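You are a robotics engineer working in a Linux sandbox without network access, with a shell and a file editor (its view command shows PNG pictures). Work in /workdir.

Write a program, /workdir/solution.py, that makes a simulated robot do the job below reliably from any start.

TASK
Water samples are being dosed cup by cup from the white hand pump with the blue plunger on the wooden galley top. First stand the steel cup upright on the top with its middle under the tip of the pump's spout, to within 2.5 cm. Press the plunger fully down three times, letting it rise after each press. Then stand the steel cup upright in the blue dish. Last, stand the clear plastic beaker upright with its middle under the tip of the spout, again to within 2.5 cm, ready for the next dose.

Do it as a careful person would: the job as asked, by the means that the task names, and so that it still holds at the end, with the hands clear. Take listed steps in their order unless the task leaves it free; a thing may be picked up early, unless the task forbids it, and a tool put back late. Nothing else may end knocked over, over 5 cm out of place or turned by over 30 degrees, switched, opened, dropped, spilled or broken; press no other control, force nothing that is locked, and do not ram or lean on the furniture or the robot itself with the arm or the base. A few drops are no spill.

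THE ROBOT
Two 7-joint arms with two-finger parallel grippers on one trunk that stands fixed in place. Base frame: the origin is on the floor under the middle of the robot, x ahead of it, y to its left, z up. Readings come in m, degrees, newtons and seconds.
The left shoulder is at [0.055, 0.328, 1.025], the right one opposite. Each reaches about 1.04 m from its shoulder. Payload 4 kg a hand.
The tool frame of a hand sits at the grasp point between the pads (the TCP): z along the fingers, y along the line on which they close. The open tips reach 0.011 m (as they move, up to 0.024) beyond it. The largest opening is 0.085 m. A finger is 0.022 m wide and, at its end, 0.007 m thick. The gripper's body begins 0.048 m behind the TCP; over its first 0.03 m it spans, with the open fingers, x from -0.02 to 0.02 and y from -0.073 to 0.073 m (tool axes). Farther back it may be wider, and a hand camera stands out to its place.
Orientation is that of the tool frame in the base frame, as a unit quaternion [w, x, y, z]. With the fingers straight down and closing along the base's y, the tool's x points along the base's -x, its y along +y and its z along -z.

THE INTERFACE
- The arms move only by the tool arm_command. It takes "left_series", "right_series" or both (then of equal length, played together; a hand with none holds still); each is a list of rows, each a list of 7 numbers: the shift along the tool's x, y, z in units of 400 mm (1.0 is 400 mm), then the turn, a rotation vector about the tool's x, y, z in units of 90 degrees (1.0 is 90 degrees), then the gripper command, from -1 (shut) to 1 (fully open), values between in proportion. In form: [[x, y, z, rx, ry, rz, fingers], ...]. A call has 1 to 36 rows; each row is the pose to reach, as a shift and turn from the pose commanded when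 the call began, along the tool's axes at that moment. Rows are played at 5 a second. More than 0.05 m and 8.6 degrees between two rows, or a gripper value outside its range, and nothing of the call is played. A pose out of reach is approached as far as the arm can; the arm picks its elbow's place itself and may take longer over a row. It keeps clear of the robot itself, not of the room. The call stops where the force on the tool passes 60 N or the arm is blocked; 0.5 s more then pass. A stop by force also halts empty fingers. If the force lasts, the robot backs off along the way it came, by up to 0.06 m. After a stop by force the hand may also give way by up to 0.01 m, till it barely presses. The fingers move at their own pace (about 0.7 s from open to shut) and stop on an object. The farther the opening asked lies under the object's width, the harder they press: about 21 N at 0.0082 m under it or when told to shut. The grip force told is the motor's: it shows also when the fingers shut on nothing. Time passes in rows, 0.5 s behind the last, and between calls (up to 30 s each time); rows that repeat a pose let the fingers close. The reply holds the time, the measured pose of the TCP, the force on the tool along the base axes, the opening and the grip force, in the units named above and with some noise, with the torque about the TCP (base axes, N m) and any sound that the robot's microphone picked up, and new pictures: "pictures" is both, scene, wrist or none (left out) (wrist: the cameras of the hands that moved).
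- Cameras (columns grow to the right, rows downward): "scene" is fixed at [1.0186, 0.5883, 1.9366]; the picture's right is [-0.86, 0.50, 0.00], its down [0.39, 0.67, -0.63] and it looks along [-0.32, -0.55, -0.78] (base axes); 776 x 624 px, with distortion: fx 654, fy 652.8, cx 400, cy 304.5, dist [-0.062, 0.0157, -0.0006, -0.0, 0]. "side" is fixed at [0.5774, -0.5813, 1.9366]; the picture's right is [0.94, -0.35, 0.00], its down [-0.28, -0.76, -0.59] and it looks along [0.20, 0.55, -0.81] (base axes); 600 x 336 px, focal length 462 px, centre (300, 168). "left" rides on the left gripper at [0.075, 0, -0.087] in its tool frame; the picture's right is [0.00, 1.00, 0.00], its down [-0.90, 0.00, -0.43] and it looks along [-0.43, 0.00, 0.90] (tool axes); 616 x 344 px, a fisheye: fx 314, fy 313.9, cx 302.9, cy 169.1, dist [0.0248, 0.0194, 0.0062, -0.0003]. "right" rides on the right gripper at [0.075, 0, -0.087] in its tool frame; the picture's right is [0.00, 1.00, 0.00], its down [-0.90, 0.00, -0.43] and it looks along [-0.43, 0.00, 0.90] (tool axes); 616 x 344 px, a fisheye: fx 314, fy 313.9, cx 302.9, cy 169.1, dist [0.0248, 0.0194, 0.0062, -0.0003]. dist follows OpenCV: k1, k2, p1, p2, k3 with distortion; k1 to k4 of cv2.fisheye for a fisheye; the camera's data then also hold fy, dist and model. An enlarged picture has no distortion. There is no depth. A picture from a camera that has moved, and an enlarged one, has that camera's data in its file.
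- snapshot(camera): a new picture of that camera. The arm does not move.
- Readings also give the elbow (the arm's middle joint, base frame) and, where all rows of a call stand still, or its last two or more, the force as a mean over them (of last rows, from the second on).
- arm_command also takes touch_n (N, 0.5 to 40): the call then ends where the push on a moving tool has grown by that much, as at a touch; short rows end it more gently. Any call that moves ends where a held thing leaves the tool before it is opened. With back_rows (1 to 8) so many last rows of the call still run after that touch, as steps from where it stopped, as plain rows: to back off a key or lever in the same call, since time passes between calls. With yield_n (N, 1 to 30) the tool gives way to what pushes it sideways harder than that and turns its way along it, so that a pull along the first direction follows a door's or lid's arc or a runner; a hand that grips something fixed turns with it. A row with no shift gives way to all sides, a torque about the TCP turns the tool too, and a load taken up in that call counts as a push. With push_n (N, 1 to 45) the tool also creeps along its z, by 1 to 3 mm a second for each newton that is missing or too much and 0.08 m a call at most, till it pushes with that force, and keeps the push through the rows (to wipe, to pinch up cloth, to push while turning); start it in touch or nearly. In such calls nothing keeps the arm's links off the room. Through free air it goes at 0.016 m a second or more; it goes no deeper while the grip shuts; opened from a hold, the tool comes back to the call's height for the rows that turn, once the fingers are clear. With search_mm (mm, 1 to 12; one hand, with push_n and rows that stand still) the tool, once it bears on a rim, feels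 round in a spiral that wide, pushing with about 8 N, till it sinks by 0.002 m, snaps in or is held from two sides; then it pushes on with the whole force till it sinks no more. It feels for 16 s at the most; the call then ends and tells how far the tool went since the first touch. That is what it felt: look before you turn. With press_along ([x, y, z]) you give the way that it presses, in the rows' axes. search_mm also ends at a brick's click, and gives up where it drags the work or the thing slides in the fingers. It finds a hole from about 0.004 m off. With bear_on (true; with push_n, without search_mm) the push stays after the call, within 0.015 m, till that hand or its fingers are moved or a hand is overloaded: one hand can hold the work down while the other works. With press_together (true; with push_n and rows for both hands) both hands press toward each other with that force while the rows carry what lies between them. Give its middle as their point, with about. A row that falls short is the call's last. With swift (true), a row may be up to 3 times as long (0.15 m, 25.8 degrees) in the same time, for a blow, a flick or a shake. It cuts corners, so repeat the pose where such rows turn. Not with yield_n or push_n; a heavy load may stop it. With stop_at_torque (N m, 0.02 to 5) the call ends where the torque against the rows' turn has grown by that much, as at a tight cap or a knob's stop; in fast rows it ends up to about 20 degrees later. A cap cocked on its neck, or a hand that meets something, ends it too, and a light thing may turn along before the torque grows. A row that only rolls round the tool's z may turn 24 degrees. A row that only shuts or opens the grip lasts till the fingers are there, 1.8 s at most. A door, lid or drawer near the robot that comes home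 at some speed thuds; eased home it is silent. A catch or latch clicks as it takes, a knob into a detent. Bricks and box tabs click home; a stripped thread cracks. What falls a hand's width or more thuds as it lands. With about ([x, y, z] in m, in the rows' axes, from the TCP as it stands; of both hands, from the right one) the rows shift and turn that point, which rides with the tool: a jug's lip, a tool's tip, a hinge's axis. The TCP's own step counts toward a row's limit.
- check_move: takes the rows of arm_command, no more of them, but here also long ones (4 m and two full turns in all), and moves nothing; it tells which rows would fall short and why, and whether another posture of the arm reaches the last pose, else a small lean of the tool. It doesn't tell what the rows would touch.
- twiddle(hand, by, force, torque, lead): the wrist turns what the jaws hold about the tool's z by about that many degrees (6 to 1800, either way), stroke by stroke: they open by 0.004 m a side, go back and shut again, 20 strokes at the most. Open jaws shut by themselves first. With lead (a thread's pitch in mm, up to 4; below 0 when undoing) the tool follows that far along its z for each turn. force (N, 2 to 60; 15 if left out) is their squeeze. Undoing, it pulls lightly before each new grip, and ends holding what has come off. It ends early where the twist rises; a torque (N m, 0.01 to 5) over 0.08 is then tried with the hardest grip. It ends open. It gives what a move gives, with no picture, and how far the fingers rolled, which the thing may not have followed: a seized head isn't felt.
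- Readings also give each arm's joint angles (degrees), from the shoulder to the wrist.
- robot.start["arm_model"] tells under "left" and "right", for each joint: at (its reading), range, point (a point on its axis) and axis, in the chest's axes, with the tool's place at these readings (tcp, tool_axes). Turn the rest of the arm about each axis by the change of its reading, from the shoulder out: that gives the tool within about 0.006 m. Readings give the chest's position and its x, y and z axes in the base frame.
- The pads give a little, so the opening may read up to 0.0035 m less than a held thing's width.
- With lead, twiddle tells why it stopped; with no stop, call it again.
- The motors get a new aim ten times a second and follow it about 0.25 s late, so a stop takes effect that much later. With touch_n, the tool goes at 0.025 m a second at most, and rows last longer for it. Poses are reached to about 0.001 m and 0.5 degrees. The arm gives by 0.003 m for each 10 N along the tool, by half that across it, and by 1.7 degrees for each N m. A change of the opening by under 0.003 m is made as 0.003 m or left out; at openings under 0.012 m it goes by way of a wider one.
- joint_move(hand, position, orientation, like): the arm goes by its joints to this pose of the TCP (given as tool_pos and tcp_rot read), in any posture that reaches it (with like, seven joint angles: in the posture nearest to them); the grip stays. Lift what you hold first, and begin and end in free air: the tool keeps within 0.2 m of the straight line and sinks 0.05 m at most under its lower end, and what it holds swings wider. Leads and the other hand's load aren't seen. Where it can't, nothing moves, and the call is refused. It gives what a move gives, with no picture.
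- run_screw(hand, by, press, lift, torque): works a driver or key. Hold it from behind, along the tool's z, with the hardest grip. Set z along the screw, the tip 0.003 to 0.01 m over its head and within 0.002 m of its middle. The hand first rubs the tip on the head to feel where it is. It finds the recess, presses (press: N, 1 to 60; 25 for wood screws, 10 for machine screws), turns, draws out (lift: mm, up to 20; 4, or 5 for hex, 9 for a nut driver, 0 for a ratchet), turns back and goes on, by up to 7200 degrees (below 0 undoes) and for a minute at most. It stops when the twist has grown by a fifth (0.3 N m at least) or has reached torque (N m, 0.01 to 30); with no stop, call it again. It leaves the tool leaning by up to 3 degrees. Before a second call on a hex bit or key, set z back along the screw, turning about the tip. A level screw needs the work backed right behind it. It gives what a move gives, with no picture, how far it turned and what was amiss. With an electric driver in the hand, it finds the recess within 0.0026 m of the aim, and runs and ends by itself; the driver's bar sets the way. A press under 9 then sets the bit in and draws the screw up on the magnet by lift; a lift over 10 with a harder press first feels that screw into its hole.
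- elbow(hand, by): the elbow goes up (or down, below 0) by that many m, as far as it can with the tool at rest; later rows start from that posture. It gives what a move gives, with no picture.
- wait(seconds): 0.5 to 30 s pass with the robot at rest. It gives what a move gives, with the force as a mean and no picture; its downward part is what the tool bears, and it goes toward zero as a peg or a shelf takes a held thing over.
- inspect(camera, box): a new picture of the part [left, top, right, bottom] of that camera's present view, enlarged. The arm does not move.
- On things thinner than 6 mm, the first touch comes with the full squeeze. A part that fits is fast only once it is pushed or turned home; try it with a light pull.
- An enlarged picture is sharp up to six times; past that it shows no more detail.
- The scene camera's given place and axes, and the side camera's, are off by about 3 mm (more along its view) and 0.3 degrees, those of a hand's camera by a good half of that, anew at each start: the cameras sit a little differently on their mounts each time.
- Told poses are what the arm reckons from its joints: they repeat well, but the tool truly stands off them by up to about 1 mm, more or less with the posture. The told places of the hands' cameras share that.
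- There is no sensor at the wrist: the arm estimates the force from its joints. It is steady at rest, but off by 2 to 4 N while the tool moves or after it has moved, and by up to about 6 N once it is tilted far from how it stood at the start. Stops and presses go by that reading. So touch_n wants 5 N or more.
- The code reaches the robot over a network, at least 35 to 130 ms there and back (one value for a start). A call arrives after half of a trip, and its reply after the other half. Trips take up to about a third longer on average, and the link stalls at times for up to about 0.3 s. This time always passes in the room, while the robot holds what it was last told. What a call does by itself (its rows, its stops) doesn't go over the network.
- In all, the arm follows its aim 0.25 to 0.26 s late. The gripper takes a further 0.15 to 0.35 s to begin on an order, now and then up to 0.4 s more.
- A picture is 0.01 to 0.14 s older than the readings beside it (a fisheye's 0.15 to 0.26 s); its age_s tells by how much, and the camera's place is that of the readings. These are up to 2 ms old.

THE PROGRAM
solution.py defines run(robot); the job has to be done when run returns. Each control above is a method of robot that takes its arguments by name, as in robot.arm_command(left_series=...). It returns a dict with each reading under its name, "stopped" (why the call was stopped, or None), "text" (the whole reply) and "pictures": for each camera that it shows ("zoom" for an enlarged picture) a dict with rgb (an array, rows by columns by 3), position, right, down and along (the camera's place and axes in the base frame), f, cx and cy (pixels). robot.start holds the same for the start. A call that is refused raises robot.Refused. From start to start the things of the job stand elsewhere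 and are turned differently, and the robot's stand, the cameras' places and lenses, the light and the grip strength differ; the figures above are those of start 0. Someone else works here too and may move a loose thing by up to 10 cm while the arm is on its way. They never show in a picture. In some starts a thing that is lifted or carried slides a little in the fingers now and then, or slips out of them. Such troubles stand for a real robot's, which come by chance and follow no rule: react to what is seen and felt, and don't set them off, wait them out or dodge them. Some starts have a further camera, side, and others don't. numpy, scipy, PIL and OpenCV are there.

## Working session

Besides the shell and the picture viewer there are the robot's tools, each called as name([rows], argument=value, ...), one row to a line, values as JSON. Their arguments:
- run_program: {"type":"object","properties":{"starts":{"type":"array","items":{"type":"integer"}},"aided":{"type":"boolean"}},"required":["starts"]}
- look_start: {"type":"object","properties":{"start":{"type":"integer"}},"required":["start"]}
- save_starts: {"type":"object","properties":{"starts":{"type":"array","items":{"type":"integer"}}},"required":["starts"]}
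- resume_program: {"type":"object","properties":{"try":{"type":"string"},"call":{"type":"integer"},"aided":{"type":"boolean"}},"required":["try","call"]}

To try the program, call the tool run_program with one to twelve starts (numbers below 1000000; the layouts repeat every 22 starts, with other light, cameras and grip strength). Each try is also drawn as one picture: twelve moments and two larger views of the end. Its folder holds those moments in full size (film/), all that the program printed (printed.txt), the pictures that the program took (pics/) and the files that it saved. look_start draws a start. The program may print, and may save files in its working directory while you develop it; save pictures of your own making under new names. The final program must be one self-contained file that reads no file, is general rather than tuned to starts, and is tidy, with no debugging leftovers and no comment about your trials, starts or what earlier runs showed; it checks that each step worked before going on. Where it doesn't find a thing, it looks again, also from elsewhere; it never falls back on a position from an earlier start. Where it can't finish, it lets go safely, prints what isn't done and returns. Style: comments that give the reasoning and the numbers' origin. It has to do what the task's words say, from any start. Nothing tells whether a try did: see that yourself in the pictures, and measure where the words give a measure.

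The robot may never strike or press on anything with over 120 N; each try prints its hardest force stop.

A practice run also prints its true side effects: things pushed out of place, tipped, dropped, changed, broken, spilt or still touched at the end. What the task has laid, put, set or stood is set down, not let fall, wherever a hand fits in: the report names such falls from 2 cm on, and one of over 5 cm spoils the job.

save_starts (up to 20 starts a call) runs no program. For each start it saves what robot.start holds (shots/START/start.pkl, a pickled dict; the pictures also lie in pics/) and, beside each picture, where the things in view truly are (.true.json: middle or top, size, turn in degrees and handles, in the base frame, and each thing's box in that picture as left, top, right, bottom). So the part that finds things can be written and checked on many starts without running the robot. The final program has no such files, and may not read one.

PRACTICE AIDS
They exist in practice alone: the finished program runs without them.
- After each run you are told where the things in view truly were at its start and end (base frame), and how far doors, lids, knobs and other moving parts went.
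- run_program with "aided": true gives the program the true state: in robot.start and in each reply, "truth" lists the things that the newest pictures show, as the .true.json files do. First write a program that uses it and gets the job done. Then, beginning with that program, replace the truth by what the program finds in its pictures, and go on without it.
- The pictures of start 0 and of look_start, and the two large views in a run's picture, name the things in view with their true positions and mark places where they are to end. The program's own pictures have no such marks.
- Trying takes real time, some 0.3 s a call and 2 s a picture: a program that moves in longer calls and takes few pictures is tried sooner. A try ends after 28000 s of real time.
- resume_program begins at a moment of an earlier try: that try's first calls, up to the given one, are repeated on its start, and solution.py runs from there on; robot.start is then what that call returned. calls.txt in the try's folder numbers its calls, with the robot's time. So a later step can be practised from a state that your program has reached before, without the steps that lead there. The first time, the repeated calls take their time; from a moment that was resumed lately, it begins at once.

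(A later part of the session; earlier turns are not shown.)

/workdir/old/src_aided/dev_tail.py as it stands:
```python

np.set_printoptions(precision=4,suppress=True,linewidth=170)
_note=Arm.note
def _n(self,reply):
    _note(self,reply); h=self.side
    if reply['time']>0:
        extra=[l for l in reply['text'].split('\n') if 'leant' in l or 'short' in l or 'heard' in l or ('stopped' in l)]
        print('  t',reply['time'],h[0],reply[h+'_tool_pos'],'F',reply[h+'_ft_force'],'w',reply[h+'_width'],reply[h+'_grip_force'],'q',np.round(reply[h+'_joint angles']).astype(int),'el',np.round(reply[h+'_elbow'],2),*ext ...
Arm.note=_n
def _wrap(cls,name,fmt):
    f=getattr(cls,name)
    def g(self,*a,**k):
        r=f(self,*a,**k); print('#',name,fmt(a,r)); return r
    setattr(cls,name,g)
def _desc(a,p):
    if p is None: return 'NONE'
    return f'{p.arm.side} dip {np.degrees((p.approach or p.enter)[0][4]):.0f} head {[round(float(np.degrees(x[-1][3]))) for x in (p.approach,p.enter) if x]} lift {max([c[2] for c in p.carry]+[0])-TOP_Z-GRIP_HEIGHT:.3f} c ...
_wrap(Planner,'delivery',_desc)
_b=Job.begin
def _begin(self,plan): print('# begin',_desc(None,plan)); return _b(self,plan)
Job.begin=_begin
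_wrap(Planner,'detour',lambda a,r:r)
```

```bash
cd /workdir; cat src/30_plan.py
```

```text
# ------------------------------------------------------------------------------------ planning

GRIP_HEIGHT = 0.054    # over a vessel's foot: it hangs upright, and the fingers clear the dish
GRIP_SHORT = 0.002     # the TCP stays short of the axis: the beaker's rim then clears the palm
NEAR = 0.065           # so far back along the fingers, the open tips are clear of a vessel
HOVER_BACK, HOVER_Z = 0.13, 1.16       # over the plunger's height, with the target in view
# A vessel travels as low as the spout demands, whose tip is 0.028 over the cup's rim: should it
# slip, the top catches it between the fingers. It's lifted only over the dish or the other vessel.
LIFTS = np.array([0.012, 0.053, 0.115])
DIPS = np.radians([30, 42, 20])        # usual; steep, over a neighbour; flat, for a long reach
MARGIN = 0.007         # the least gap that a plan may leave; things are known to about 0.003
OVERHANG = 0.085       # what stands beside the galley isn't mapped: keep within this of its ends
FOLDED, STRETCHED = 0.27, 0.727        # shoulder to wrist, with the elbow at 139 and 17 degrees
WRIST_BACK = 0.31      # from the TCP to the wrist joint

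# The open hand as balls (x, y, z, radius) in the tool frame: fingers, knuckles and palm on both
# sides, the housing up to the wrist, and the camera with its mount.
HAND = np.array(
    [[0, s * y, z, r] for s in (-1, 1) for y, z, r in (
        (0.046, 0.004, 0.012), (0.052, -0.020, 0.014), (0.058, -0.042, 0.017),
        (0.053, -0.065, 0.022), (0.020, -0.068, 0.022), (0.030, -0.095, 0.035))]
    + [[0, 0, -z, 0.046] for z in (0.12, 0.16, 0.20, 0.25, 0.31)]
    + [[0.075, 0, -0.105, 0.03], [0.06, 0.025, -0.165, 0.03], [0.06, -0.025, -0.165, 0.03]])
LINK_R = 0.05


def tool_axes(stances):
    """The tool's axes as columns: z along the heading and dipped, x (the camera's side) up."""
    heading, dip = stances[..., 3], stances[..., 4:5]
    ahead = np.concatenate([unit(heading), np.zeros_like(dip)], -1)
    z = ahead * np.cos(dip) - np.sin(dip) * [0, 0, 1]
    x = ahead * np.sin(dip) + np.cos(dip) * [0, 0, 1]
    return np.stack([x, np.cross(z, x), z], -1)


def shifted(stance, ahead=0.0, up=0.0):
    return stance + np.r_[ahead * unit(stance[3]), up, 0, 0]


def grip_stance(spot, floor, heading, dip):
    return shifted(np.r_[spot[:2], floor + GRIP_HEIGHT, heading, dip], -GRIP_SHORT)


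def held_pose(stance):
    """The pose of a vessel that sits in the hand as it should."""
    return shifted(stance, GRIP_SHORT, -GRIP_HEIGHT - TOP_Z)[:3]


def standing(stance):
    """The stance at which the held vessel would stand on the top, straight below."""
    return shifted(stance, up=-held_pose(stance)[2])


def near_stance(stance):
    return shifted(stance, -NEAR * np.cos(stance[4]), NEAR * np.sin(stance[4]))


def hover_stance(stance):
    return shifted(stance, -HOVER_BACK, HOVER_Z - stance[2])


def densify(stances, step=0.015):
    """Stances along the straight lines between the given ones; 4 degrees count as 0.015 m."""
    path = [stances[0]]
    for goal in stances[1:]:
        change = goal - path[-1]
        change[3] = wrap(change[3])
        count = max(1, int(np.ceil(max(length(change[:3]), 0.215 * abs(change[3:]).max()) / step)))
        path.extend(path[-1] + np.outer(np.arange(1, count + 1) / count, change))


def hand_balls(tcp, axes):
    return tcp[..., None, :] + HAND[:, :3] @ np.swapaxes(axes, -1, -2)


def segment_distance(points, a, b):
    along = np.clip((points - a) @ (b - a) / ((b - a) @ (b - a)), 0, 1)
    return length(points - a - along[..., None] * (b - a))


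def prism_distance(points, beside, top):
    """Distance to an upright solid, from the distance beside its outline and its top's height."""
    above = points[..., 2] - top
    outside = np.hypot(np.maximum(beside, 0), np.maximum(above, 0))
    return outside + np.minimum(np.maximum(beside, above), 0)


def thing_distance(points, thing, pose):
    if thing == DISH:
        return prism_distance(points, (abs(to_local(points, pose)) - DISH_HALF).max(-1), DISH_Z)
    radial = apart(points, pose)
    if thing != PUMP:
        return prism_distance(points, radial - thing.rim, TOP_Z + DISH_FLOOR + thing.height)
    tube = np.c_[pose[:2] + np.outer(SPOUT[:, 0], unit(pose[2])), SPOUT[:, 1]]
    plate = (abs(to_local(points, pose)) - PLATE_HALF).max(-1)
    return np.min([prism_distance(points, radial - CAP_R, CAP_Z),
                   prism_distance(points, plate, PLATE_Z + 0.005),       # with its bolt heads
                   *(segment_distance(points, a, b) - SPOUT_R for a, b in zip(tube, tube[1:]))], 0)


class Chain:
    """One arm's kinematics, from the model that the robot gives; works on batches of postures."""

    def __init__(self, start, side):
        model = start["arm_model"][side]
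        chest, origin = np.array(start["chest axes"]), np.array(start["chest position"])
        self.at, self.limits = np.radians(model["at"]), np.radians(model["range"])
        self.points = np.array(model["point"]) @ chest + origin
        self.axes = np.array(model["axis"]) @ chest
        self.axes /= length(self.axes)[:, None]
        self.tcp = np.array(model["tcp"]) @ chest + origin
        self.tool = (np.array(model["tool_axes"]) @ chest).T
        self.shoulder = np.r_[self.points[0, :2], self.points[1, 2]]
        self.skew = np.cross(np.eye(3), self.axes[:, None])

    def forward(self, postures):
        """TCP, tool axes, and each joint's point and axis."""
        angle = (postures - self.at)[..., None, None]
        turns = np.eye(3) + np.sin(angle) * self.skew + (1 - np.cos(angle)) * self.skew @ self.skew
        frame, shift = np.tile(np.eye(3), (len(postures), 1, 1)), np.zeros((len(postures), 3))
        points, axes = [], []
        for joint in range(7):
            points.append(frame @ self.points[joint] + shift)
            axes.append(frame @ self.axes[joint])
            frame = frame @ turns[:, joint]
            shift = points[-1] - frame @ self.points[joint]
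        return frame @ self.tcp + shift, frame @ self.tool, np.stack(points, 1), np.stack(axes, 1)

    def solve(self, postures, stance, rounds):
        """Least-motion steps to a stance: in slow rows the arm picks its posture the same way."""
        wanted = tool_axes(stance)
        for _ in range(rounds):
            tcp, tool, points, axes = self.forward(postures)
            twist = 0.5 * np.cross(tool, wanted, axis=-2).sum(-1)
            error = np.c_[stance[:3] - tcp, WRIST_BACK * twist]
            jacobian = np.concatenate([np.cross(axes, tcp[:, None] - points), WRIST_BACK * axes], 2)
            square = np.swapaxes(jacobian, 1, 2) @ jacobian + 1e-5 * np.eye(6)
            step = (jacobian @ np.linalg.solve(square, error[..., None]))[..., 0]
            postures = postures + step / np.maximum(1, abs(step).max(1, keepdims=True) / 0.3)
        return postures, length(error) + length(tool[..., 0] - wanted[:, 0]) * 0.02

    def postures_at(self, stance):
        """Elbow-up postures for a stance, with the elbow swung and the wrist bent either way."""
        wrist = stance[:3] - WRIST_BACK * tool_axes(stance)[:, 2]
        sign = np.sign(self.axes[0, 2])
        base = sign * bearing(wrist - self.shoulder)
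        seeds = [[base + 0.6 * sign * swing, 0.45, swing, 1.6, roll, bend, -roll]
                 for swing in (-1.2, -0.6, 0, 0.6, 1.2) for roll in (-0.8, 0.8)
                 for bend in (-0.6, 0.6)]
        postures, error = self.solve(np.array(seeds), stance, 25)
        return postures[error < 1e-3]

    def track(self, postures, path):
        """The postures along a path, for each first one, and the worst miss of each."""
        trail, worst = [], 0
        for stance in path:
            postures, error = self.solve(postures, stance, 3)
            trail.append(postures)
            worst = np.maximum(worst, error)
        return np.stack(trail, 1), worst

    def balls(self, postures):
        """Balls along the upper arm and the forearm, then those of the hand, and their radii."""
        tcp, tool, points, _ = self.forward(postures)
        links = [points[:, a] + share * (points[:, b] - points[:, a])
                 for a, b in ((1, 3), (3, 5)) for share in (0.4, 0.7, 1.0)]
        return (np.concatenate([np.stack(links, 1), hand_balls(tcp, tool)], 1),
                np.r_[[LINK_R] * len(links), HAND[:, 3]])


@dataclass
class Goal:
    """Where a vessel is to stand: under the spout (PUMP), in the DISH, or at a spot of the TOP."""
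    kind: str
    spot: np.ndarray = None

    def place(self, places):
        if self.kind == TOP:
            return self.spot
        return spout_tip(places[PUMP]) if self.kind == PUMP else places[DISH][:2]

    def floor(self):
        return TOP_Z + DISH_FLOOR * (self.kind == DISH)


@dataclass
class Plan:
    """A way for one arm: its first posture, and the stances of its empty and its loaded hand."""
    arm: "Arm"
    posture: np.ndarray
    approach: list
    carry: list
    cost: float


class Planner:
    """Chooses arm, posture, headings and route for things at the given places."""

    def __init__(self, arms, places):
        self.arms, self.places = arms, places

    def gaps(self, arm, points, skip=()):
        """Distances to the things, the top, the bounds beside it, the mast and the other arm."""
        gaps = [thing_distance(points, thing, pose) for thing, pose in self.places.items()
                if thing != TOP and thing not in skip]
        # The robot's mast stands between the shoulders; its parts get a berth of 0.04.
        gaps.append(length(points[..., :2]) - 0.08)
        for other in self.arms:
            if other is not arm:
                centres, radii = other.idle_balls()
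                gaps.append((length(points[..., None, :] - centres) - radii).min(-1) - 0.04)
        if TOP not in skip:
            gaps += [points[..., 2] - TOP_Z, self.inside(points)]
        return np.min(gaps, 0)

    def inside(self, points):
        return TOP_HALF[0] + OVERHANG - abs(to_local(points, self.places[TOP])[..., 0])

    def hand_gaps(self, arm, path, skip):
        """The hand's gap at each stance of a path; below zero also where that is out of reach."""
        axes = tool_axes(path)
        reach = length(path[:, :3] - WRIST_BACK * axes[..., 2] - arm.chain.shoulder)
        gaps = (self.gaps(arm, hand_balls(path[:, :3], axes), skip) - HAND[:, 3]).min(1)
        return np.where((reach < FOLDED) | (reach > STRETCHED), -1, gaps)

    def hand_gap(self, arm, stances, skip):
        return self.hand_gaps(arm, densify(stances), skip).min()

    def load_gaps(self, arm, path, vessel):
        """The gap of the hand and the vessel that it holds, at each stance of a path."""
        skin = np.concatenate([ring(path, np.interp(share, [0, 1], [vessel.foot, vessel.rim]),
                                    path[:, 2:3] + share * vessel.height - GRIP_HEIGHT, CIRCLE[::2])
                               for share in (0, 0.3, 1)], 1)
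        gaps = [thing_distance(skin, thing, pose).min(1) for thing, pose in self.places.items()
                if thing not in (TOP, vessel)]
        return np.min([self.hand_gaps(arm, path, [vessel]), *gaps], 0)

    def reluctance(self, arm):
        """The arm nearer to the pump does everything that it can do well."""
        centre = self.places.get(PUMP, self.places[TOP])
        nearest = min(self.arms, key=lambda other: apart(other.chain.shoulder, centre))
        return 0.0 if arm is nearest else 2.5

    def headings(self, arm, spot):
        """Headings to try; they cost more off the line from the shoulder, and where one failed."""
        offs = np.radians(np.arange(-90, 91, 10))
        headings = bearing(spot[:2] - arm.chain.shoulder[:2]) + offs
        failures = sum(abs(wrap(headings - plan.approach[0][3])) < 0.2 for plan in arm.failed)
        return list(zip(headings, 0.5 * offs ** 2 + failures))

    @staticmethod
    def tightness(gap):
        """Cost of a gap: none from 0.03 m on, as much as a heading 115 degrees off at MARGIN."""
        return 2.0 * (np.maximum(0.03 - gap, 0) / (0.03 - MARGIN)) ** 2

    def picks(self, arm, vessel, dip):
        """Ways to take a vessel, as (cost, the stances hover, near and grip)."""
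        pose = self.places[vessel]
        for heading, cost in self.headings(arm, pose):
            grip = grip_stance(pose, TOP_Z + pose[2], heading, dip)
            approach = [hover_stance(grip), near_stance(grip), grip]
            gap = self.hand_gap(arm, approach, [vessel])
            if gap >= MARGIN:
                yield cost + self.tightness(gap), approach

    def drops(self, arm, vessel, dip, goal, margin=MARGIN):
        """Ways to set a vessel down and leave it, as (cost, the stance at which it stands)."""
        centre = goal.place(self.places)
        # The dish is 0.042 wider than the cup: 0.012 of that may be spent on a long reach.
        for short, (heading, cost) in itertools.product(
                (0, 0.012) if goal.kind == DISH else (0,), self.headings(arm, centre)):
            stand = shifted(grip_stance(centre, goal.floor(), heading, dip), -short)
            above = shifted(stand, up=LIFTS[int(goal.kind == DISH)])
            gap = self.hand_gap(arm, [stand, near_stance(stand), hover_stance(stand)], [vessel])
            if min(gap, self.load_gaps(arm, above[None], vessel)[0]) >= margin:
                yield cost + self.tightness(gap) + 80 * short, stand

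    def route(self, arm, vessel, start, stand):
        """The best way for a held vessel, straight or by one bend, and its cost."""
        best, change = (None, np.inf), stand - start
        change[3] = wrap(change[3])
        across = np.r_[unit(bearing(change) + np.pi / 2), 0, 0, 0]
        bends = [start + share * change + side * bend * across for bend in (0.06, 0.12, 0.2)
                 for side in (-1, 1) for share in (0.5, 0.15, 0.85)]
        bends = [bend for bend in bends if within(bend, self.places[TOP], TOP_HALF - 0.05)]
        for middle in [start + change / 2, *bends]:
            cost = 2 * (apart(start, middle) + apart(middle, stand))
            if cost < best[1]:
                stances, extra = self.profile(arm, vessel, start, middle, stand)
                best = min(best, (stances, cost + extra), key=lambda way: way[1])
        return best

    def profile(self, arm, vessel, start, middle, stand):
        """The stances along a line that lift a vessel only where they must, and the cost of that."""
        path = densify([start, middle, stand])
        levels = np.repeat(path[None], len(LIFTS), 0)
        levels[..., 2] = TOP_Z + GRIP_HEIGHT + LIFTS[:, None]
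        gaps = self.load_gaps(arm, levels.reshape(-1, 5), vessel).reshape(len(LIFTS), -1)
        # A tight start or end is no fault of the route; away from them it keeps a wider gap.
        clear = gaps >= np.clip(0.3 * np.minimum(apart(path, start), apart(path, stand)), 0.002, 0.011)
        needed, steps = clear.argmax(0), np.arange(len(path) - 1)
        level = np.maximum(needed[:-1], needed[1:])
        if not (clear[level, steps] & clear[level, steps + 1]).all():
            return None, np.inf
        stances = [levels[level[0], 0]]
        for step in steps[1:]:
            if level[step] != level[step - 1] or apart(path[step], middle) < 1e-6:
                stances += [levels[index, step] for index in dict.fromkeys(level[step - 1:step + 1])]
        # Each 0.1 m that it's carried high costs 1, and as much if it only just clears something.
        cost = apart(path[1:], path[:-1]) @ (10 * level + 7 * self.tightness(gaps[level, steps]))
        return stances + [levels[level[-1], -1], stand], cost

    def strain(self, arm, postures, stances):
        """For each first posture, the cost of the arm's motion; infinite where it won't do."""
        trail, miss = arm.chain.track(postures, densify(stances))
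        flat = trail.reshape(-1, 7)
        balls = arm.chain.balls(flat)[0][:, :6]
        gap = (self.gaps(arm, balls) - LINK_R).reshape(len(trail), -1).min(1)
        sag = (arm.chain.shoulder[2] - balls[:, 2, 2]).reshape(len(trail), -1).max(1)
        room = np.minimum(trail - arm.chain.limits[:, 0], arm.chain.limits[:, 1] - trail)
        room[..., 3] *= 2          # the elbow's angle is fixed by the reach and doesn't drift
        steps = abs(np.diff(trail, axis=1)).max(2)
        # Near a straight wrist the joints race and the arm swings its elbow in its own way.
        straight = abs(trail[..., 5]).min(1)
        good = ((miss < 0.002) & (gap > MARGIN) & (sag < -0.05) & (steps.max(1) < 0.25)
                & (room.min((1, 2)) > np.radians(8)) & (straight > np.radians(7)))
        cost = (0.15 * steps.sum(1) + 3 * np.maximum(0.35 - straight, 0)
                + 20 * np.maximum(0.06 - gap, 0) + np.maximum(0.5 - room.min((1, 2)), 0))
        return np.where(good, cost, np.inf)

    def swing(self, arm, posture):
        """The postures by which the arm gets to another through free air, or None."""
        now = arm.posture
        balls, radii = arm.chain.balls(now[None])
        # A part that starts outside the bounds may stay as far out, but go no farther.
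        excused = np.minimum(self.inside(balls[0]) - radii - 0.015, 0)
        raised = (now + posture) / 2 - [0, 0.15, 0, 0.15, 0, 0, 0]
        for middle in ((now + posture) / 2, raised):
            line = np.vstack([np.linspace(now, middle, 15), np.linspace(middle, posture, 15)])
            balls, radii = arm.chain.balls(line)
            gaps = np.minimum(self.gaps(arm, balls, [TOP]), balls[..., 2] - TOP_Z - 0.05) - radii
            if (gaps >= np.minimum(gaps[0] - 0.005, 0.02)).all() and \
                    (self.inside(balls) - radii >= excused).all():
                return [middle, posture]
        return None

    def best_posture(self, arm, stances):
        """The cheapest posture to begin these stances in that the arm can get to, and its cost."""
        postures = arm.chain.postures_at(stances[0])
        if len(postures):
            costs = self.strain(arm, postures, stances) + 0.1 * abs(postures - arm.posture).max(1)
            costs += sum(abs(postures - plan.posture).max(1) < 0.4 for plan in arm.failed)
            for index in np.argsort(costs):
                if np.isfinite(costs[index]) and self.swing(arm, postures[index]):
                    return postures[index], costs[index]
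        return None, np.inf

    def transfer(self, vessel, goal, wanted=5):
        """The best of the first few workable plans to take a vessel to a goal, or None."""
        options = []
        for arm, (rank, dip) in itertools.product(self.arms, enumerate(DIPS)):
            picks = list(self.picks(arm, vessel, dip))
            drops = list(self.drops(arm, vessel, dip, goal)) if picks else []
            extra = 0.5 * (rank > 0) + self.reluctance(arm)
            options += [(pick[0] + drop[0] + extra, arm, pick, drop)
                        for pick in picks for drop in drops]
        plans = []
        for cost, arm, (_, approach), (_, stand) in shortlist(options):
            carry, effort = self.route(arm, vessel, approach[-1], stand)
            if carry:
                away = [near_stance(stand), hover_stance(stand)]
                posture, strain = self.best_posture(arm, approach + carry + away)
                if posture is not None:
                    plans.append(Plan(arm, posture, approach, carry, cost + effort + strain))
            if len(plans) == wanted:
                break
        return min(plans, key=lambda plan: plan.cost, default=None)

    def delivery(self, arm, vessel, goal):
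        """The stances to a goal for a held vessel, or None. Half the margin will do by now, so
        that a plan isn't lost to a millimetre's change in what is seen."""
        now = arm.stance
        options = [(cost + 0.3 * abs(wrap(stand[3] - now[3])), stand)
                   for cost, stand in self.drops(arm, vessel, now[4], goal, MARGIN / 2)]
        ways = []
        for cost, stand in shortlist(options):
            carry, effort = self.route(arm, vessel, now, stand)
            if carry:
                away = [near_stance(stand), hover_stance(stand)]
                strain = self.strain(arm, arm.posture[None], [now] + carry + away)[0]
                ways += [(cost + effort + strain, carry)] * int(np.isfinite(strain))
            if len(ways) == 3:
                break
        return shortlist(ways)[0][1] if ways else None

    def room_below(self, arm, vessel):
        """The gap that is left if the held vessel is set down where it is, and the hand leaves."""
        stand = standing(arm.stance)
        return min(self.load_gaps(arm, stand[None], vessel)[0],
                   self.hand_gap(arm, [stand, near_stance(stand), hover_stance(stand)], [vessel]))

    def way_up(self, arm):
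        """A stance over everything for the empty hand: backward, unless there's more room else."""
        now = arm.stance
        ends = [shifted(now, -back, HOVER_Z - now[2]) for back in (0.074, 0.04, 0, 0.12)]
        return max(ends, key=lambda end: self.hand_gaps(arm, densify([now, end]), []).clip(
            max=MARGIN).sum())

    def pressing(self):
        """A plan whose stances are: watching cup and plunger, over the cap, and at full depth."""
        pump, plans = self.places[PUMP], []
        for arm, dip in itertools.product(self.arms, DIPS):
            for heading, cost in self.headings(arm, pump)[5:-5]:
                over = shifted(press_stance(pump, heading, dip), up=PRESS_CLEAR)
                deep = shifted(over, up=-PRESS_CLEAR - STROKE)
                watch = shifted(over, -0.2, HOVER_Z - over[2])
                if self.hand_gap(arm, [watch, over, deep], [PUMP]) >= MARGIN:
                    cost += abs(dip - DIPS[0]) + self.reluctance(arm)
                    plans.append((cost, arm, [watch, over, deep]))
        for cost, arm, stances in shortlist(plans):
            posture, _ = self.best_posture(arm, stances + stances[1::-1])
            if posture is not None:
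                return Plan(arm, posture, stances, [], cost)
        return None

    def lookouts(self, thing):
        """Plans for looking from well above: at where a thing was, then at each third of the top."""
        spots = list(to_base(np.array([[0, 0], [-0.25, 0], [0.25, 0]]), self.places[TOP][None])[0])
        spots = [self.places[thing]] + spots if thing in self.places else spots
        for off, spot in itertools.product((0, -0.6, 0.6), spots):
            for arm in sorted(self.arms, key=self.reluctance):
                heading = bearing(spot[:2] - arm.chain.shoulder[:2]) + off
                stance = shifted(np.r_[spot[:2], HOVER_Z + 0.04, heading, DIPS[1]], -0.1)
                if self.hand_gap(arm, [stance], []) >= MARGIN:
                    posture, cost = self.best_posture(arm, [stance, stance])
                    if posture is not None:
                        yield Plan(arm, posture, [stance], [], cost)
                        break

    def free_spots(self, vessel):
        """Spots of the top with room for a hand all round, the nearest to the vessel first."""
        top = self.places[TOP]
        spots = to_base(grid(np.arange(-0.3, 0.31, 0.05), (-0.15, -0.05, 0.05, 0.15)), top[None])[0]
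        points = lifted(spots, TOP_Z)
        room = np.min([thing_distance(points, thing, pose) for thing, pose in self.places.items()
                       if thing not in (TOP, vessel)]
                      + [apart(spots, spout_tip(self.places[PUMP])) - 0.1], 0)
        spots = spots[room > 0.09]
        return spots[np.argsort(apart(spots, self.places[vessel]))]

    def detour(self, vessel, goal):
        """Where no plan leads to the goal: a vessel to move first, and the free spot for it.

        The other vessel is moved if it is what's in the way. Otherwise this one is set down on
        the way, to be taken again at another angle or by the other arm.
        """
        other = BEAKER if vessel == CUP else CUP
        cleared = {thing: pose for thing, pose in self.places.items() if thing != other}
        in_the_way = other in self.places and Planner(self.arms, cleared).transfer(vessel, goal, 1)
        for mover in [other, vessel] if in_the_way else [vessel, other]:
            if mover not in self.places or (mover == CUP and vessel == BEAKER):
                continue           # the dosed cup stays in its dish
            for spot in self.free_spots(mover)[:16]:
                after = Planner(self.arms, {**self.places, mover: np.r_[spot, 0]})
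                if after.transfer(vessel, goal, 1) and self.transfer(mover, Goal(TOP, spot), 1):
                    return mover, Goal(TOP, spot)
        return None


def shortlist(options, most=60):
    return sorted(options, key=lambda option: option[0])[:most]


PRESS_CLEAR = 0.015    # the fingertips' gap over the raised plunger


def press_stance(pump, heading, dip):
    """The stance at which the lower edge of the shut fingertips touches the cap's middle."""
    stance = np.r_[pump[:2], CAP_Z, heading, dip]
    edge = tool_axes(stance) @ [-0.011, 0, 0.024]      # half a finger's width; the shut tips' reach
    return stance - np.r_[edge, 0, 0]
```

```bash
cd /workdir; cat src/40_arm.py src/50_job.py src/dev_tail.py
```

```text
# -------------------------------------------------------------------------------------- moving

OPEN = 0.085           # the fingers' largest opening


class Arm:
    """One arm of the robot, moved by stances and postures."""

    def __init__(self, robot, side):
        self.robot, self.side = robot, side
        self.chain = Chain(robot.start, side)
        self.opening = OPEN                # as last asked of the fingers
        self.note(robot.start)
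        self.settle_aim()
        self.idle = self.posture
        self.failed = []                   # plans that went wrong in the present step
        # Out of the other arm's way, the hand hangs over the place where it began.
        heading = bearing(self.pose[0] - self.chain.shoulder)
        self.rest = np.r_[self.pose[0][:2], HOVER_Z, heading, np.radians(70)]

    def note(self, reply):
        def read(name):
            return np.array(reply[f"{self.side}_{name}"], float)
        self.pose = read("tool_pos"), Rotation.from_quat(np.roll(read("tcp_rot"), -1)).as_matrix()
        self.posture = np.radians(read("joint angles"))
        self.force, self.width, self.squeeze = map(read, ("ft_force", "width", "grip_force"))
        self.stopped, self.heard = reply["stopped"], str(reply.get("heard", ""))

    def idle_balls(self):
        centres, radii = self.chain.balls(self.idle[None])
        return centres[0], radii

    def settle_aim(self):
        """Go on from where the tool really is, so that small misses don't add up."""
        position, axes = self.aim = self.pose
        self.stance = np.r_[position, bearing(axes[:, 1]) + np.pi / 2,
                            np.arctan2(-axes[2, 2], axes[2, 0])]

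    def swing(self, postures):
        """Go by the joints, in pieces of 40 degrees at most, so as to keep to the checked line."""
        for posture in postures:
            start = self.posture
            count = int(np.ceil(abs(posture - start).max() / np.radians(40) - 0.01))
            for piece in np.linspace(start, posture, count + 1)[1:]:
                tcp, tool, _, _ = self.chain.forward(piece[None])
                self.note(self.robot.joint_move(
                    hand=self.side, position=tcp[0].tolist(), like=np.degrees(piece).tolist(),
                    orientation=np.roll(Rotation.from_matrix(tool[0]).as_quat(), 1).tolist()))
                self.settle_aim()
                if self.stopped:
                    raise Upset(self.stopped)

    def play(self, stances, **options):
        """One call with these stances as its rows; they count from the pose last commanded."""
        position, axes = self.aim
        wanted = tool_axes(stances)
        rows = np.c_[(stances[:, :3] - position) @ axes / 0.4,
                     Rotation.from_matrix(axes.T @ wanted).as_rotvec() / (np.pi / 2),
                     np.full(len(stances), 2 * self.opening / OPEN - 1)]
        self.note(self.robot.arm_command(**{f"{self.side}_series": rows.tolist()}, **options))
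        self.aim, self.stance = (stances[-1, :3], wanted[-1]), stances[-1]
        if self.stopped:
            self.settle_aim()

    def move(self, stances, speed=0.15):
        """Straight moves that each start and end gently, with no joint over 35 degrees a second."""
        rows, posture, start = [], self.posture, self.stance
        for goal in stances:
            path = densify([start, goal], 0.01)
            trail = self.chain.track(posture[None], path)[0][0]
            # Rows come five a second; 0.215 m weighs a turn against a shift as densify does.
            effort = np.max([length(np.diff(path[:, :3], axis=0)) / (speed / 5),
                             0.215 * abs(np.diff(path[:, 3:], axis=0)).max(1) / (speed / 5),
                             abs(np.diff(trail, axis=0)).max(1) / np.radians(7)], 0) + 1e-6
            count = int(np.ceil(effort.sum() * np.pi / 2))
            eased = effort.sum() * (1 - np.cos(np.linspace(0, np.pi, count + 1)[1:])) / 2
            rows += zip(*(np.interp(eased, np.r_[0, effort.cumsum()], part) for part in path.T))
            posture, start = trail[-1], path[-1]
        for chunk in np.array_split(np.array(rows), -(-len(rows) // 36)):
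            self.play(chunk)
            if self.stopped:
                raise Upset(self.stopped)
        miss = length(self.pose[0] - self.aim[0])
        self.settle_aim()
        if miss > 0.01:
            raise Upset("the arm fell short")

    def feel(self, goal):
        """Go straight to a stance at 0.015 m a second, or to a touch of 6 N: the force reading
        can be 4 N off. Tells whether the hand was stopped."""
        self.play(densify([self.stance, goal], 0.003)[1:37], touch_n=6)
        return bool(self.stopped)

    def set_opening(self, opening):
        if opening != self.opening:
            self.opening = opening
            self.play(np.array([self.stance] * 3))

    def grasp(self, vessel):
        """Shut on a vessel, then ask for just 0.004 m under its width. That presses as hard, but
        should the vessel slip, the fingers don't follow it up and flick it over."""
        self.set_opening(0)
        if not 2 * vessel.foot < self.width < 2 * vessel.rim + 0.002:
            raise Upset(f"the fingers shut to {self.width:.3f} m, not on the {vessel}")
        self.set_opening(self.width - 0.004)

    def grips(self):
        """A grip presses with about 20 N; fingers that have got to their opening, with none."""
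        return self.opening < OPEN and self.squeeze > 5

    def wait(self, seconds):
        self.note(self.robot.wait(seconds=seconds))


# ------------------------------------------------------------------------------------- the job

PRESSES = 3
ATTEMPTS = 45          # an undisturbed job takes 5 to 8; the rest are for slips and moved things
REGRIPS = 6            # after so many, a vessel that has slid a little is carried on as it is
PLACED = 0.012         # of the 0.025 m that's allowed under the spout; the rest is for the eyes
LEG = 0.1              # a vessel is carried so far between two looks,
CARRY_SPEED = 0.06     # and so slowly (m/s) that the dose lies still and a slip doesn't tip it
UNDER_SPOUT, IN_DISH = Goal(PUMP), Goal(DISH)


def cut_into_legs(stances):
    """A way in legs that each end after 0.04 m or more, as lists of stances."""
    legs, path = [[]], densify(stances, LEG)
    last = path[0]
    for stance in path[1:]:
        legs[-1].append(stance)
        if length(stance[:3] - last[:3]) > 0.04:
            legs.append([])
            last = stance
    return [leg for leg in legs if leg]


class Job:
    """The task as a loop: clear the hand, look, and do the first step that's still undone."""

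    def __init__(self, robot):
        self.robot = robot
        self.arms = [Arm(robot, side) for side in ("right", "left")]
        self.eyes = Eyes(robot, self.arms)
        self.places = self.eyes.places
        self.planner = Planner(self.arms, self.places)
        self.arm = self.plan = None        # the arm that is out over the top, and its plan
        self.low = False                   # whether its hand is down among the things
        self.held = None                   # the vessel between its fingers
        self.unsure = set()                # things that have to be seen before going on
        self.slipped = set()               # vessels that have fallen and not been set down since
        self.presses = self.regrips = 0

    def steps_left(self):
        """What is still to do, in the task's order, in words and as something to call."""
        dosing = self.presses < PRESSES
        steps = [(dosing and not self.stands(CUP, UNDER_SPOUT), "stand the cup under the spout",
                  lambda: self.bring(CUP, UNDER_SPOUT)),
                 (dosing, f"press the plunger ({self.presses} of {PRESSES} done)", self.dose),
                 (dosing or not self.stands(CUP, IN_DISH), "stand the cup in the dish",
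                  lambda: self.bring(CUP, IN_DISH)),
                 (dosing or not self.stands(BEAKER, UNDER_SPOUT),
                  "stand the beaker under the spout", lambda: self.bring(BEAKER, UNDER_SPOUT))]
        return [step[1:] for step in steps if step[0]]

    def stands(self, vessel, goal):
        """Whether a vessel has been seen standing at a goal since it was last set down."""
        if {vessel, goal.kind} - set(self.places) or vessel in self.unsure | self.slipped:
            return False
        if goal.kind == DISH:              # a cup that is farther out leans on the wall
            return within(self.places[vessel], self.places[DISH], DISH_HALF - vessel.foot)
        return apart(self.places[vessel], goal.place(self.places)) < PLACED

    def run(self):
        self.survey()
        for _ in range(ATTEMPTS):
            try:
                self.clear_hand()
                if self.unsure:
                    self.seek(min(self.unsure, key=THINGS.index))
                elif self.steps_left():
                    self.steps_left()[0][1]()
                else:
                    return
            except Moved:
                pass
            except (Upset, self.robot.Refused) as upset:
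                print(f"Planning anew: {upset}.")
                if self.plan:
                    self.plan.arm.failed.append(self.plan)
        raise GiveUp("too much has gone wrong")

    # Looking

    def survey(self):
        """Find the top and its things. Raised hands see more of it, and hide other parts."""
        pictures = self.robot.start["pictures"]
        for _ in range(3):
            self.eyes.survey(pictures)
            if TOP in self.places:
                self.unsure = set(THINGS) - set(self.places)
                return
            for arm in self.arms:
                arm.move([shifted(arm.stance, up=0.07)])
                arm.idle = arm.posture
            pictures = {name: self.eyes.picture(name) for name in pictures}
        raise GiveUp(f"the {TOP} is nowhere to be seen")

    def look(self, wide=True):
        seen = self.eyes.look(self.arm, self.held, wide)
        self.unsure -= set(seen)
        return seen

    def seek(self, thing):
        """Look for a thing from one place after another."""
        for plan in self.planner.lookouts(thing):
            self.begin(plan)
            if thing in self.look():
                return
        raise GiveUp(f"the {thing} is nowhere to be seen standing")

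    # Getting a hand to its work and away again

    def begin(self, plan):
        """Bring an arm to the start of a plan, once the other one is out of the way."""
        if self.arm not in (None, plan.arm):
            idle = self.arm
            self.swing(idle, self.planner.best_posture(idle, [idle.rest, idle.rest])[0])
            idle.idle = idle.posture
        self.arm, self.plan = plan.arm, plan
        if abs(plan.posture - plan.arm.posture).max() > 0.1:
            self.swing(plan.arm, plan.posture)
        plan.arm.move(plan.approach[:1])

    def swing(self, arm, posture):
        way = posture is not None and self.planner.swing(arm, posture)
        if not way:
            raise Upset(f"the {arm.side} arm has no clear way")
        arm.swing(way)

    def clear_hand(self):
        """Put down what is still held, take the hand up out of the way, and look from there."""
        if self.held:
            if self.arm.grips():
                self.put_aside()
            elif self.arm.opening < OPEN:
                self.slipped.add(self.held)
                self.arm.wait(1.5)         # between the fingers it comes to rest upright
            self.let_go()
        if self.low:
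            self.arm.set_opening(OPEN)
            self.arm.move([self.planner.way_up(self.arm)])
            self.low = False
            self.look()

    def let_go(self):
        """Open and back off. The vessel has to be seen again, and so has the cup."""
        arm, vessel = self.arm, self.held
        arm.set_opening(OPEN)
        spot = held_pose(arm.stance)[:2]
        self.eyes.expect(vessel, lifted(spot, floor_at(spot, self.places)))
        self.held = None
        self.unsure.add(vessel)
        arm.move([near_stance(arm.stance)], 0.06)
        self.look(wide=False)
        self.unsure |= {vessel, CUP}

    # Moving a vessel

    def bring(self, vessel, goal):
        plan = self.planner.transfer(vessel, goal)
        if plan is None:
            detour = self.planner.detour(vessel, goal)
            if detour is None:
                raise GiveUp(f"there is no clear way to take the {vessel} to the {goal.kind}")
            vessel, goal = detour
            plan = self.planner.transfer(vessel, goal)
        self.take(vessel, plan)
        self.deliver(vessel, goal)
        self.arm.failed.clear()

    def take(self, vessel, plan):
        """Close in by stages, aiming anew at each, since the vessel may be moved meanwhile."""
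        arm, planned = plan.arm, plan.approach[-1]
        self.begin(plan)
        grip = self.aim_at(vessel, planned)
        self.low = True
        arm.move([0.3 * hover_stance(grip) + 0.7 * near_stance(grip)])     # still over its rim
        arm.move([near_stance(self.aim_at(vessel, planned))], 0.08)
        grip = self.aim_at(vessel, planned)
        self.held = vessel
        arm.move([near_stance(grip), grip], 0.05)
        arm.grasp(vessel)
        self.eyes.note_grip(arm, vessel)

    def aim_at(self, vessel, planned):
        """The stance to grip a vessel where it's now seen, as long as the plan holds for that."""
        self.eyes.expect(vessel, self.places[vessel])
        if vessel not in self.look(wide=not self.low):
            self.unsure.add(vessel)
            raise Upset(f"the {vessel} isn't to be seen from here")
        pose = self.places[vessel]
        grip = grip_stance(pose, TOP_Z + pose[2], *planned[3:])
        gap = self.planner.hand_gap(self.arm, [self.arm.stance, near_stance(grip), grip], [vessel])
        if apart(grip, planned) > 0.015 or gap < MARGIN / 2:
            raise Moved
        return grip

    def deliver(self, vessel, goal):
        """Carry the held vessel leg by leg, watching the way and the grip, and set it down."""
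        arm, known = self.arm, None
        for _ in range(ATTEMPTS):
            if not known or any(change(thing, self.places[thing], known[thing]) > MARGIN
                                for thing in THINGS if thing != vessel):
                way = self.planner.delivery(arm, vessel, goal)
                if way is None:
                    raise Upset(f"there is no clear way on for the {vessel}")
                known, legs = dict(self.places), cut_into_legs([arm.stance] + way[:-1])
            if not legs:
                break
            arm.move(legs.pop(0), CARRY_SPEED)
            self.look()
            arm.wait(0.5)                  # for a new reading of the grip: the look took time
            if not arm.grips():
                raise Upset(f"the {vessel} has slipped out")
            if legs and self.regrips < REGRIPS and self.eyes.has_slid(arm, vessel) \
                    and self.planner.room_below(arm, vessel) > 2 * MARGIN:
                self.regrips += 1
                raise Upset(f"the {vessel} has slid in the fingers")
        # Lowered from over the dish, it would meet the wall 0.031 m early; a slide is less.
        if self.lower(way[-1]) > 0.027:
            arm.move(way[-2:-1], CARRY_SPEED)
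            raise Upset(f"the {vessel} came down on something")
        self.let_go()

    def put_aside(self):
        """Lower the held vessel where it is or, with no room there, on the nearest free spot."""
        arm, vessel = self.arm, self.held
        if self.planner.room_below(arm, vessel) < 0:
            ways = (self.planner.delivery(arm, vessel, Goal(TOP, spot))
                    for spot in self.planner.free_spots(vessel)[:12])
            way = next(filter(None, ways), None)
            if way:
                arm.move(way[:-1], CARRY_SPEED)
        self.lower(standing(arm.stance))

    def lower(self, stand):
        """Lower the held vessel by feel till it stands; returns how much too early that was.

        An early touch counts once it's felt again at the same height: the vessel then hangs low.
        """
        arm = self.arm
        for _ in range(4):
            before = arm.stance[2]
            touched = arm.feel(shifted(stand, up=-0.012))
            if not arm.grips():
                raise Upset(f"the {self.held} has slipped out")
            if not touched or arm.stance[2] < stand[2] + 0.004 or arm.stance[2] > before - 0.002:
                break
        self.slipped.discard(self.held)
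        return arm.stance[2] - stand[2]

    # Pumping

    def dose(self):
        """Press the plunger, as often as is left, while the cup is seen under the spout."""
        plan = self.planner.pressing()
        if plan is None:
            raise GiveUp(f"there is no clear way to the {CAP}")
        arm, watch = plan.arm, plan.approach[0]
        self.begin(plan)
        self.watch_pump()
        while self.presses < PRESSES and self.stands(CUP, UNDER_SPOUT):
            over = shifted(press_stance(self.places[PUMP], *watch[3:]), up=PRESS_CLEAR)
            arm.set_opening(0)
            self.low = True
            arm.move([over])
            self.look()
            if self.stands(CUP, UNDER_SPOUT):
                self.press(over)
            arm.move([watch])
            self.low = False
            arm.set_opening(OPEN)          # shut, the fingers hide the cup from the hand's camera
            self.watch_pump()
        arm.failed.clear()

    def watch_pump(self):
        """See the cup, and wait for the plunger to have risen."""
        for _ in range(5):
            self.unsure.add(CUP)
            if CUP not in self.look():
                raise Upset(f"the {CUP} isn't to be seen from here")
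            if not self.eyes.plunger_is_down(self.arm):
                return
            self.arm.wait(2)
        raise GiveUp(f"the {CAP} doesn't rise")

    def press(self, over):
        """One full stroke: to the pump's click, or to its depth against the spring's force.

        That force is some 20 N, under which the outstretched arm gives by about 0.024 m.
        """
        arm, rest = self.arm, self.arm.force[2]
        bottom = shifted(over, up=-PRESS_CLEAR - STROKE)
        for give in (0.024, 0.032, 0.04):
            aim = shifted(bottom, up=-give)
            arm.play(np.vstack([densify([arm.stance, aim], 0.008)[1:], [aim] * 3]))
            push = arm.force[2] - rest
            down = "click" in arm.heard or (push > 10 and arm.pose[0][2] < bottom[2] + 0.001)
            if down or arm.stopped or not 10 < push < 40:
                break
        self.presses += down
        arm.move([over], 0.08)
        if not down:
            raise Upset(f"the {CAP} didn't go fully down")


def run(robot):
    job = Job(robot)
    try:
        job.run()
        print("Done: the dosed cup stands in the dish and the beaker under the spout.")
    except (GiveUp, Upset, robot.Refused) as reason:
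        print(f"Stopping, since {reason}.")
        with contextlib.suppress(Upset, robot.Refused):
            job.clear_hand()
        print("Not done:", "; ".join(words for words, _ in job.steps_left()))


# ---- development logging
import pickle, traceback
np.set_printoptions(precision=4,suppress=True,linewidth=200)
_LOG=open('log.txt','w'); _T={}; _S={'t':0,'n':0}
_NAMES={CUP:'steel cup',BEAKER:'mixing beaker',DISH:'weighing dish',PUMP:'galley pump plunger'}
def _log(*a): print(*a,file=_LOG,flush=True)
_print=print
def print(*a,**k):
    _print(*a,**k)
    if 'file' not in k: _log('>>>',*a)
_note=Arm.note
def _n(self,reply):
    _note(self,reply); h=self.side; _S['t']=reply['time']
    for t in reply.get('truth') or []: _T[t['name']]=dict(t,t=reply['time'])
Arm.note=_n
def _pic(self,name):
    reply=self.robot.snapshot(camera=name)
    for t in reply.get('truth') or []: _T[t['name']]=dict(t,t=_S['t'])
    self.latest[name]=reply['pictures'][name]; return self.latest[name]
Eyes.picture=_pic
def _after(cls,name,fmt):
    f=getattr(cls,name)
    def g(self,*a,**k):
        try: r=f(self,*a,**k)
        except Exception as e: _log(f'{_S["t"]:6.1f}',name,'RAISES',repr(e)); raise
        m=fmt(self,a,r)
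        if m: _log(f'{_S["t"]:6.1f}',name,m)
        return r
    setattr(cls,name,g)
def _st(s): return f'[{s[0]:.4f} {s[1]:.4f} {s[2]:.4f} h{np.degrees(s[3]):.0f} d{np.degrees(s[4]):.1f}]'
def _arm(a): return f'{a.side[0]} {_st(a.stance)} miss {length(a.pose[0]-a.aim[0])*1000:.1f} F {a.force} w {a.width:.4f} g {a.squeeze:.0f} q {np.degrees(a.posture).round().astype(int)} {a.heard} {(a.stopped or "")[:90]}'
_after(Arm,'play',lambda s,a,r:f'{len(a[0])} '+_arm(s))
_after(Arm,'swing',lambda s,a,r:_arm(s))
def _tr(th):
    t=_T.get(_NAMES[th]); return t
def _look(s,a,r):
    o=[]
    for th in THINGS:
        if th not in s.places: continue
        f=r.get(th); t=_tr(th); e=''
        if t: e=f' e{apart(np.array(t["centre"]),s.places[th])*1000:.0f}'+(f' tilt{t["tilt"]}' if t.get('tilt') else '')+('' if t['t']==_S['t'] else '?')
        o.append(f'{str(th)[-4:]} {s.places[th][0]:.3f},{s.places[th][1]:.3f} '+('held' if th==a[1] else f'{f.view.name[:2]}{f.evidence:.2f}' if f else '-')+e)
    arm=a[0]; _S['n']+=1
    pickle.dump(dict(pics={k:s.latest[k] for k in [arm.side]+s.fixed*bool(a[2])},truth=[t for t in _T.values() if t['t']==_S['t']],stance=arm.stance,pose=arm.pose,side=arm.side,held=a[1] and a[1].name,width=arm.width,posture=arm.posture,places={str(k):v for k,v in s.places.items()},in_hand=s.in_hand),open(f'look{_S["n"]:03d}.pkl','wb'))
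    return f'#{_S["n"]} '+' | '.join(o)
_after(Eyes,'look',_look)
_after(Eyes,'survey',lambda s,a,r:{str(k):v for k,v in s.places.items()})
_after(Eyes,'has_slid',lambda s,a,r:r and 'SLID')
_after(Eyes,'note_grip',lambda s,a,r:str(s.in_hand))
_after(Eyes,'plunger_is_down',lambda s,a,r:r and 'DOWN')
_after(Planner,'delivery',lambda s,a,r:' '.join(map(_st,r)) if r else 'NONE')
_after(Planner,'detour',lambda s,a,r:str(r))
_after(Job,'lower',lambda s,a,r:f'early {r*1000:.1f}')
_after(Job,'aim_at',lambda s,a,r:_st(r))
_b=Job.begin
def _begin(self,p): _log('== begin',p.arm.side,*map(_st,p.approach),'carry',*map(_st,p.carry),f'cost {p.cost:.2f} q',np.degrees(p.posture).round()); return _b(self,p)
Job.begin=_begin
_run=run
def run(robot):
    try: _run(robot)
    except Exception: print(traceback.format_exc()[-700:])
    print('robot time',_S['t'],'looks',_S['n'])
```

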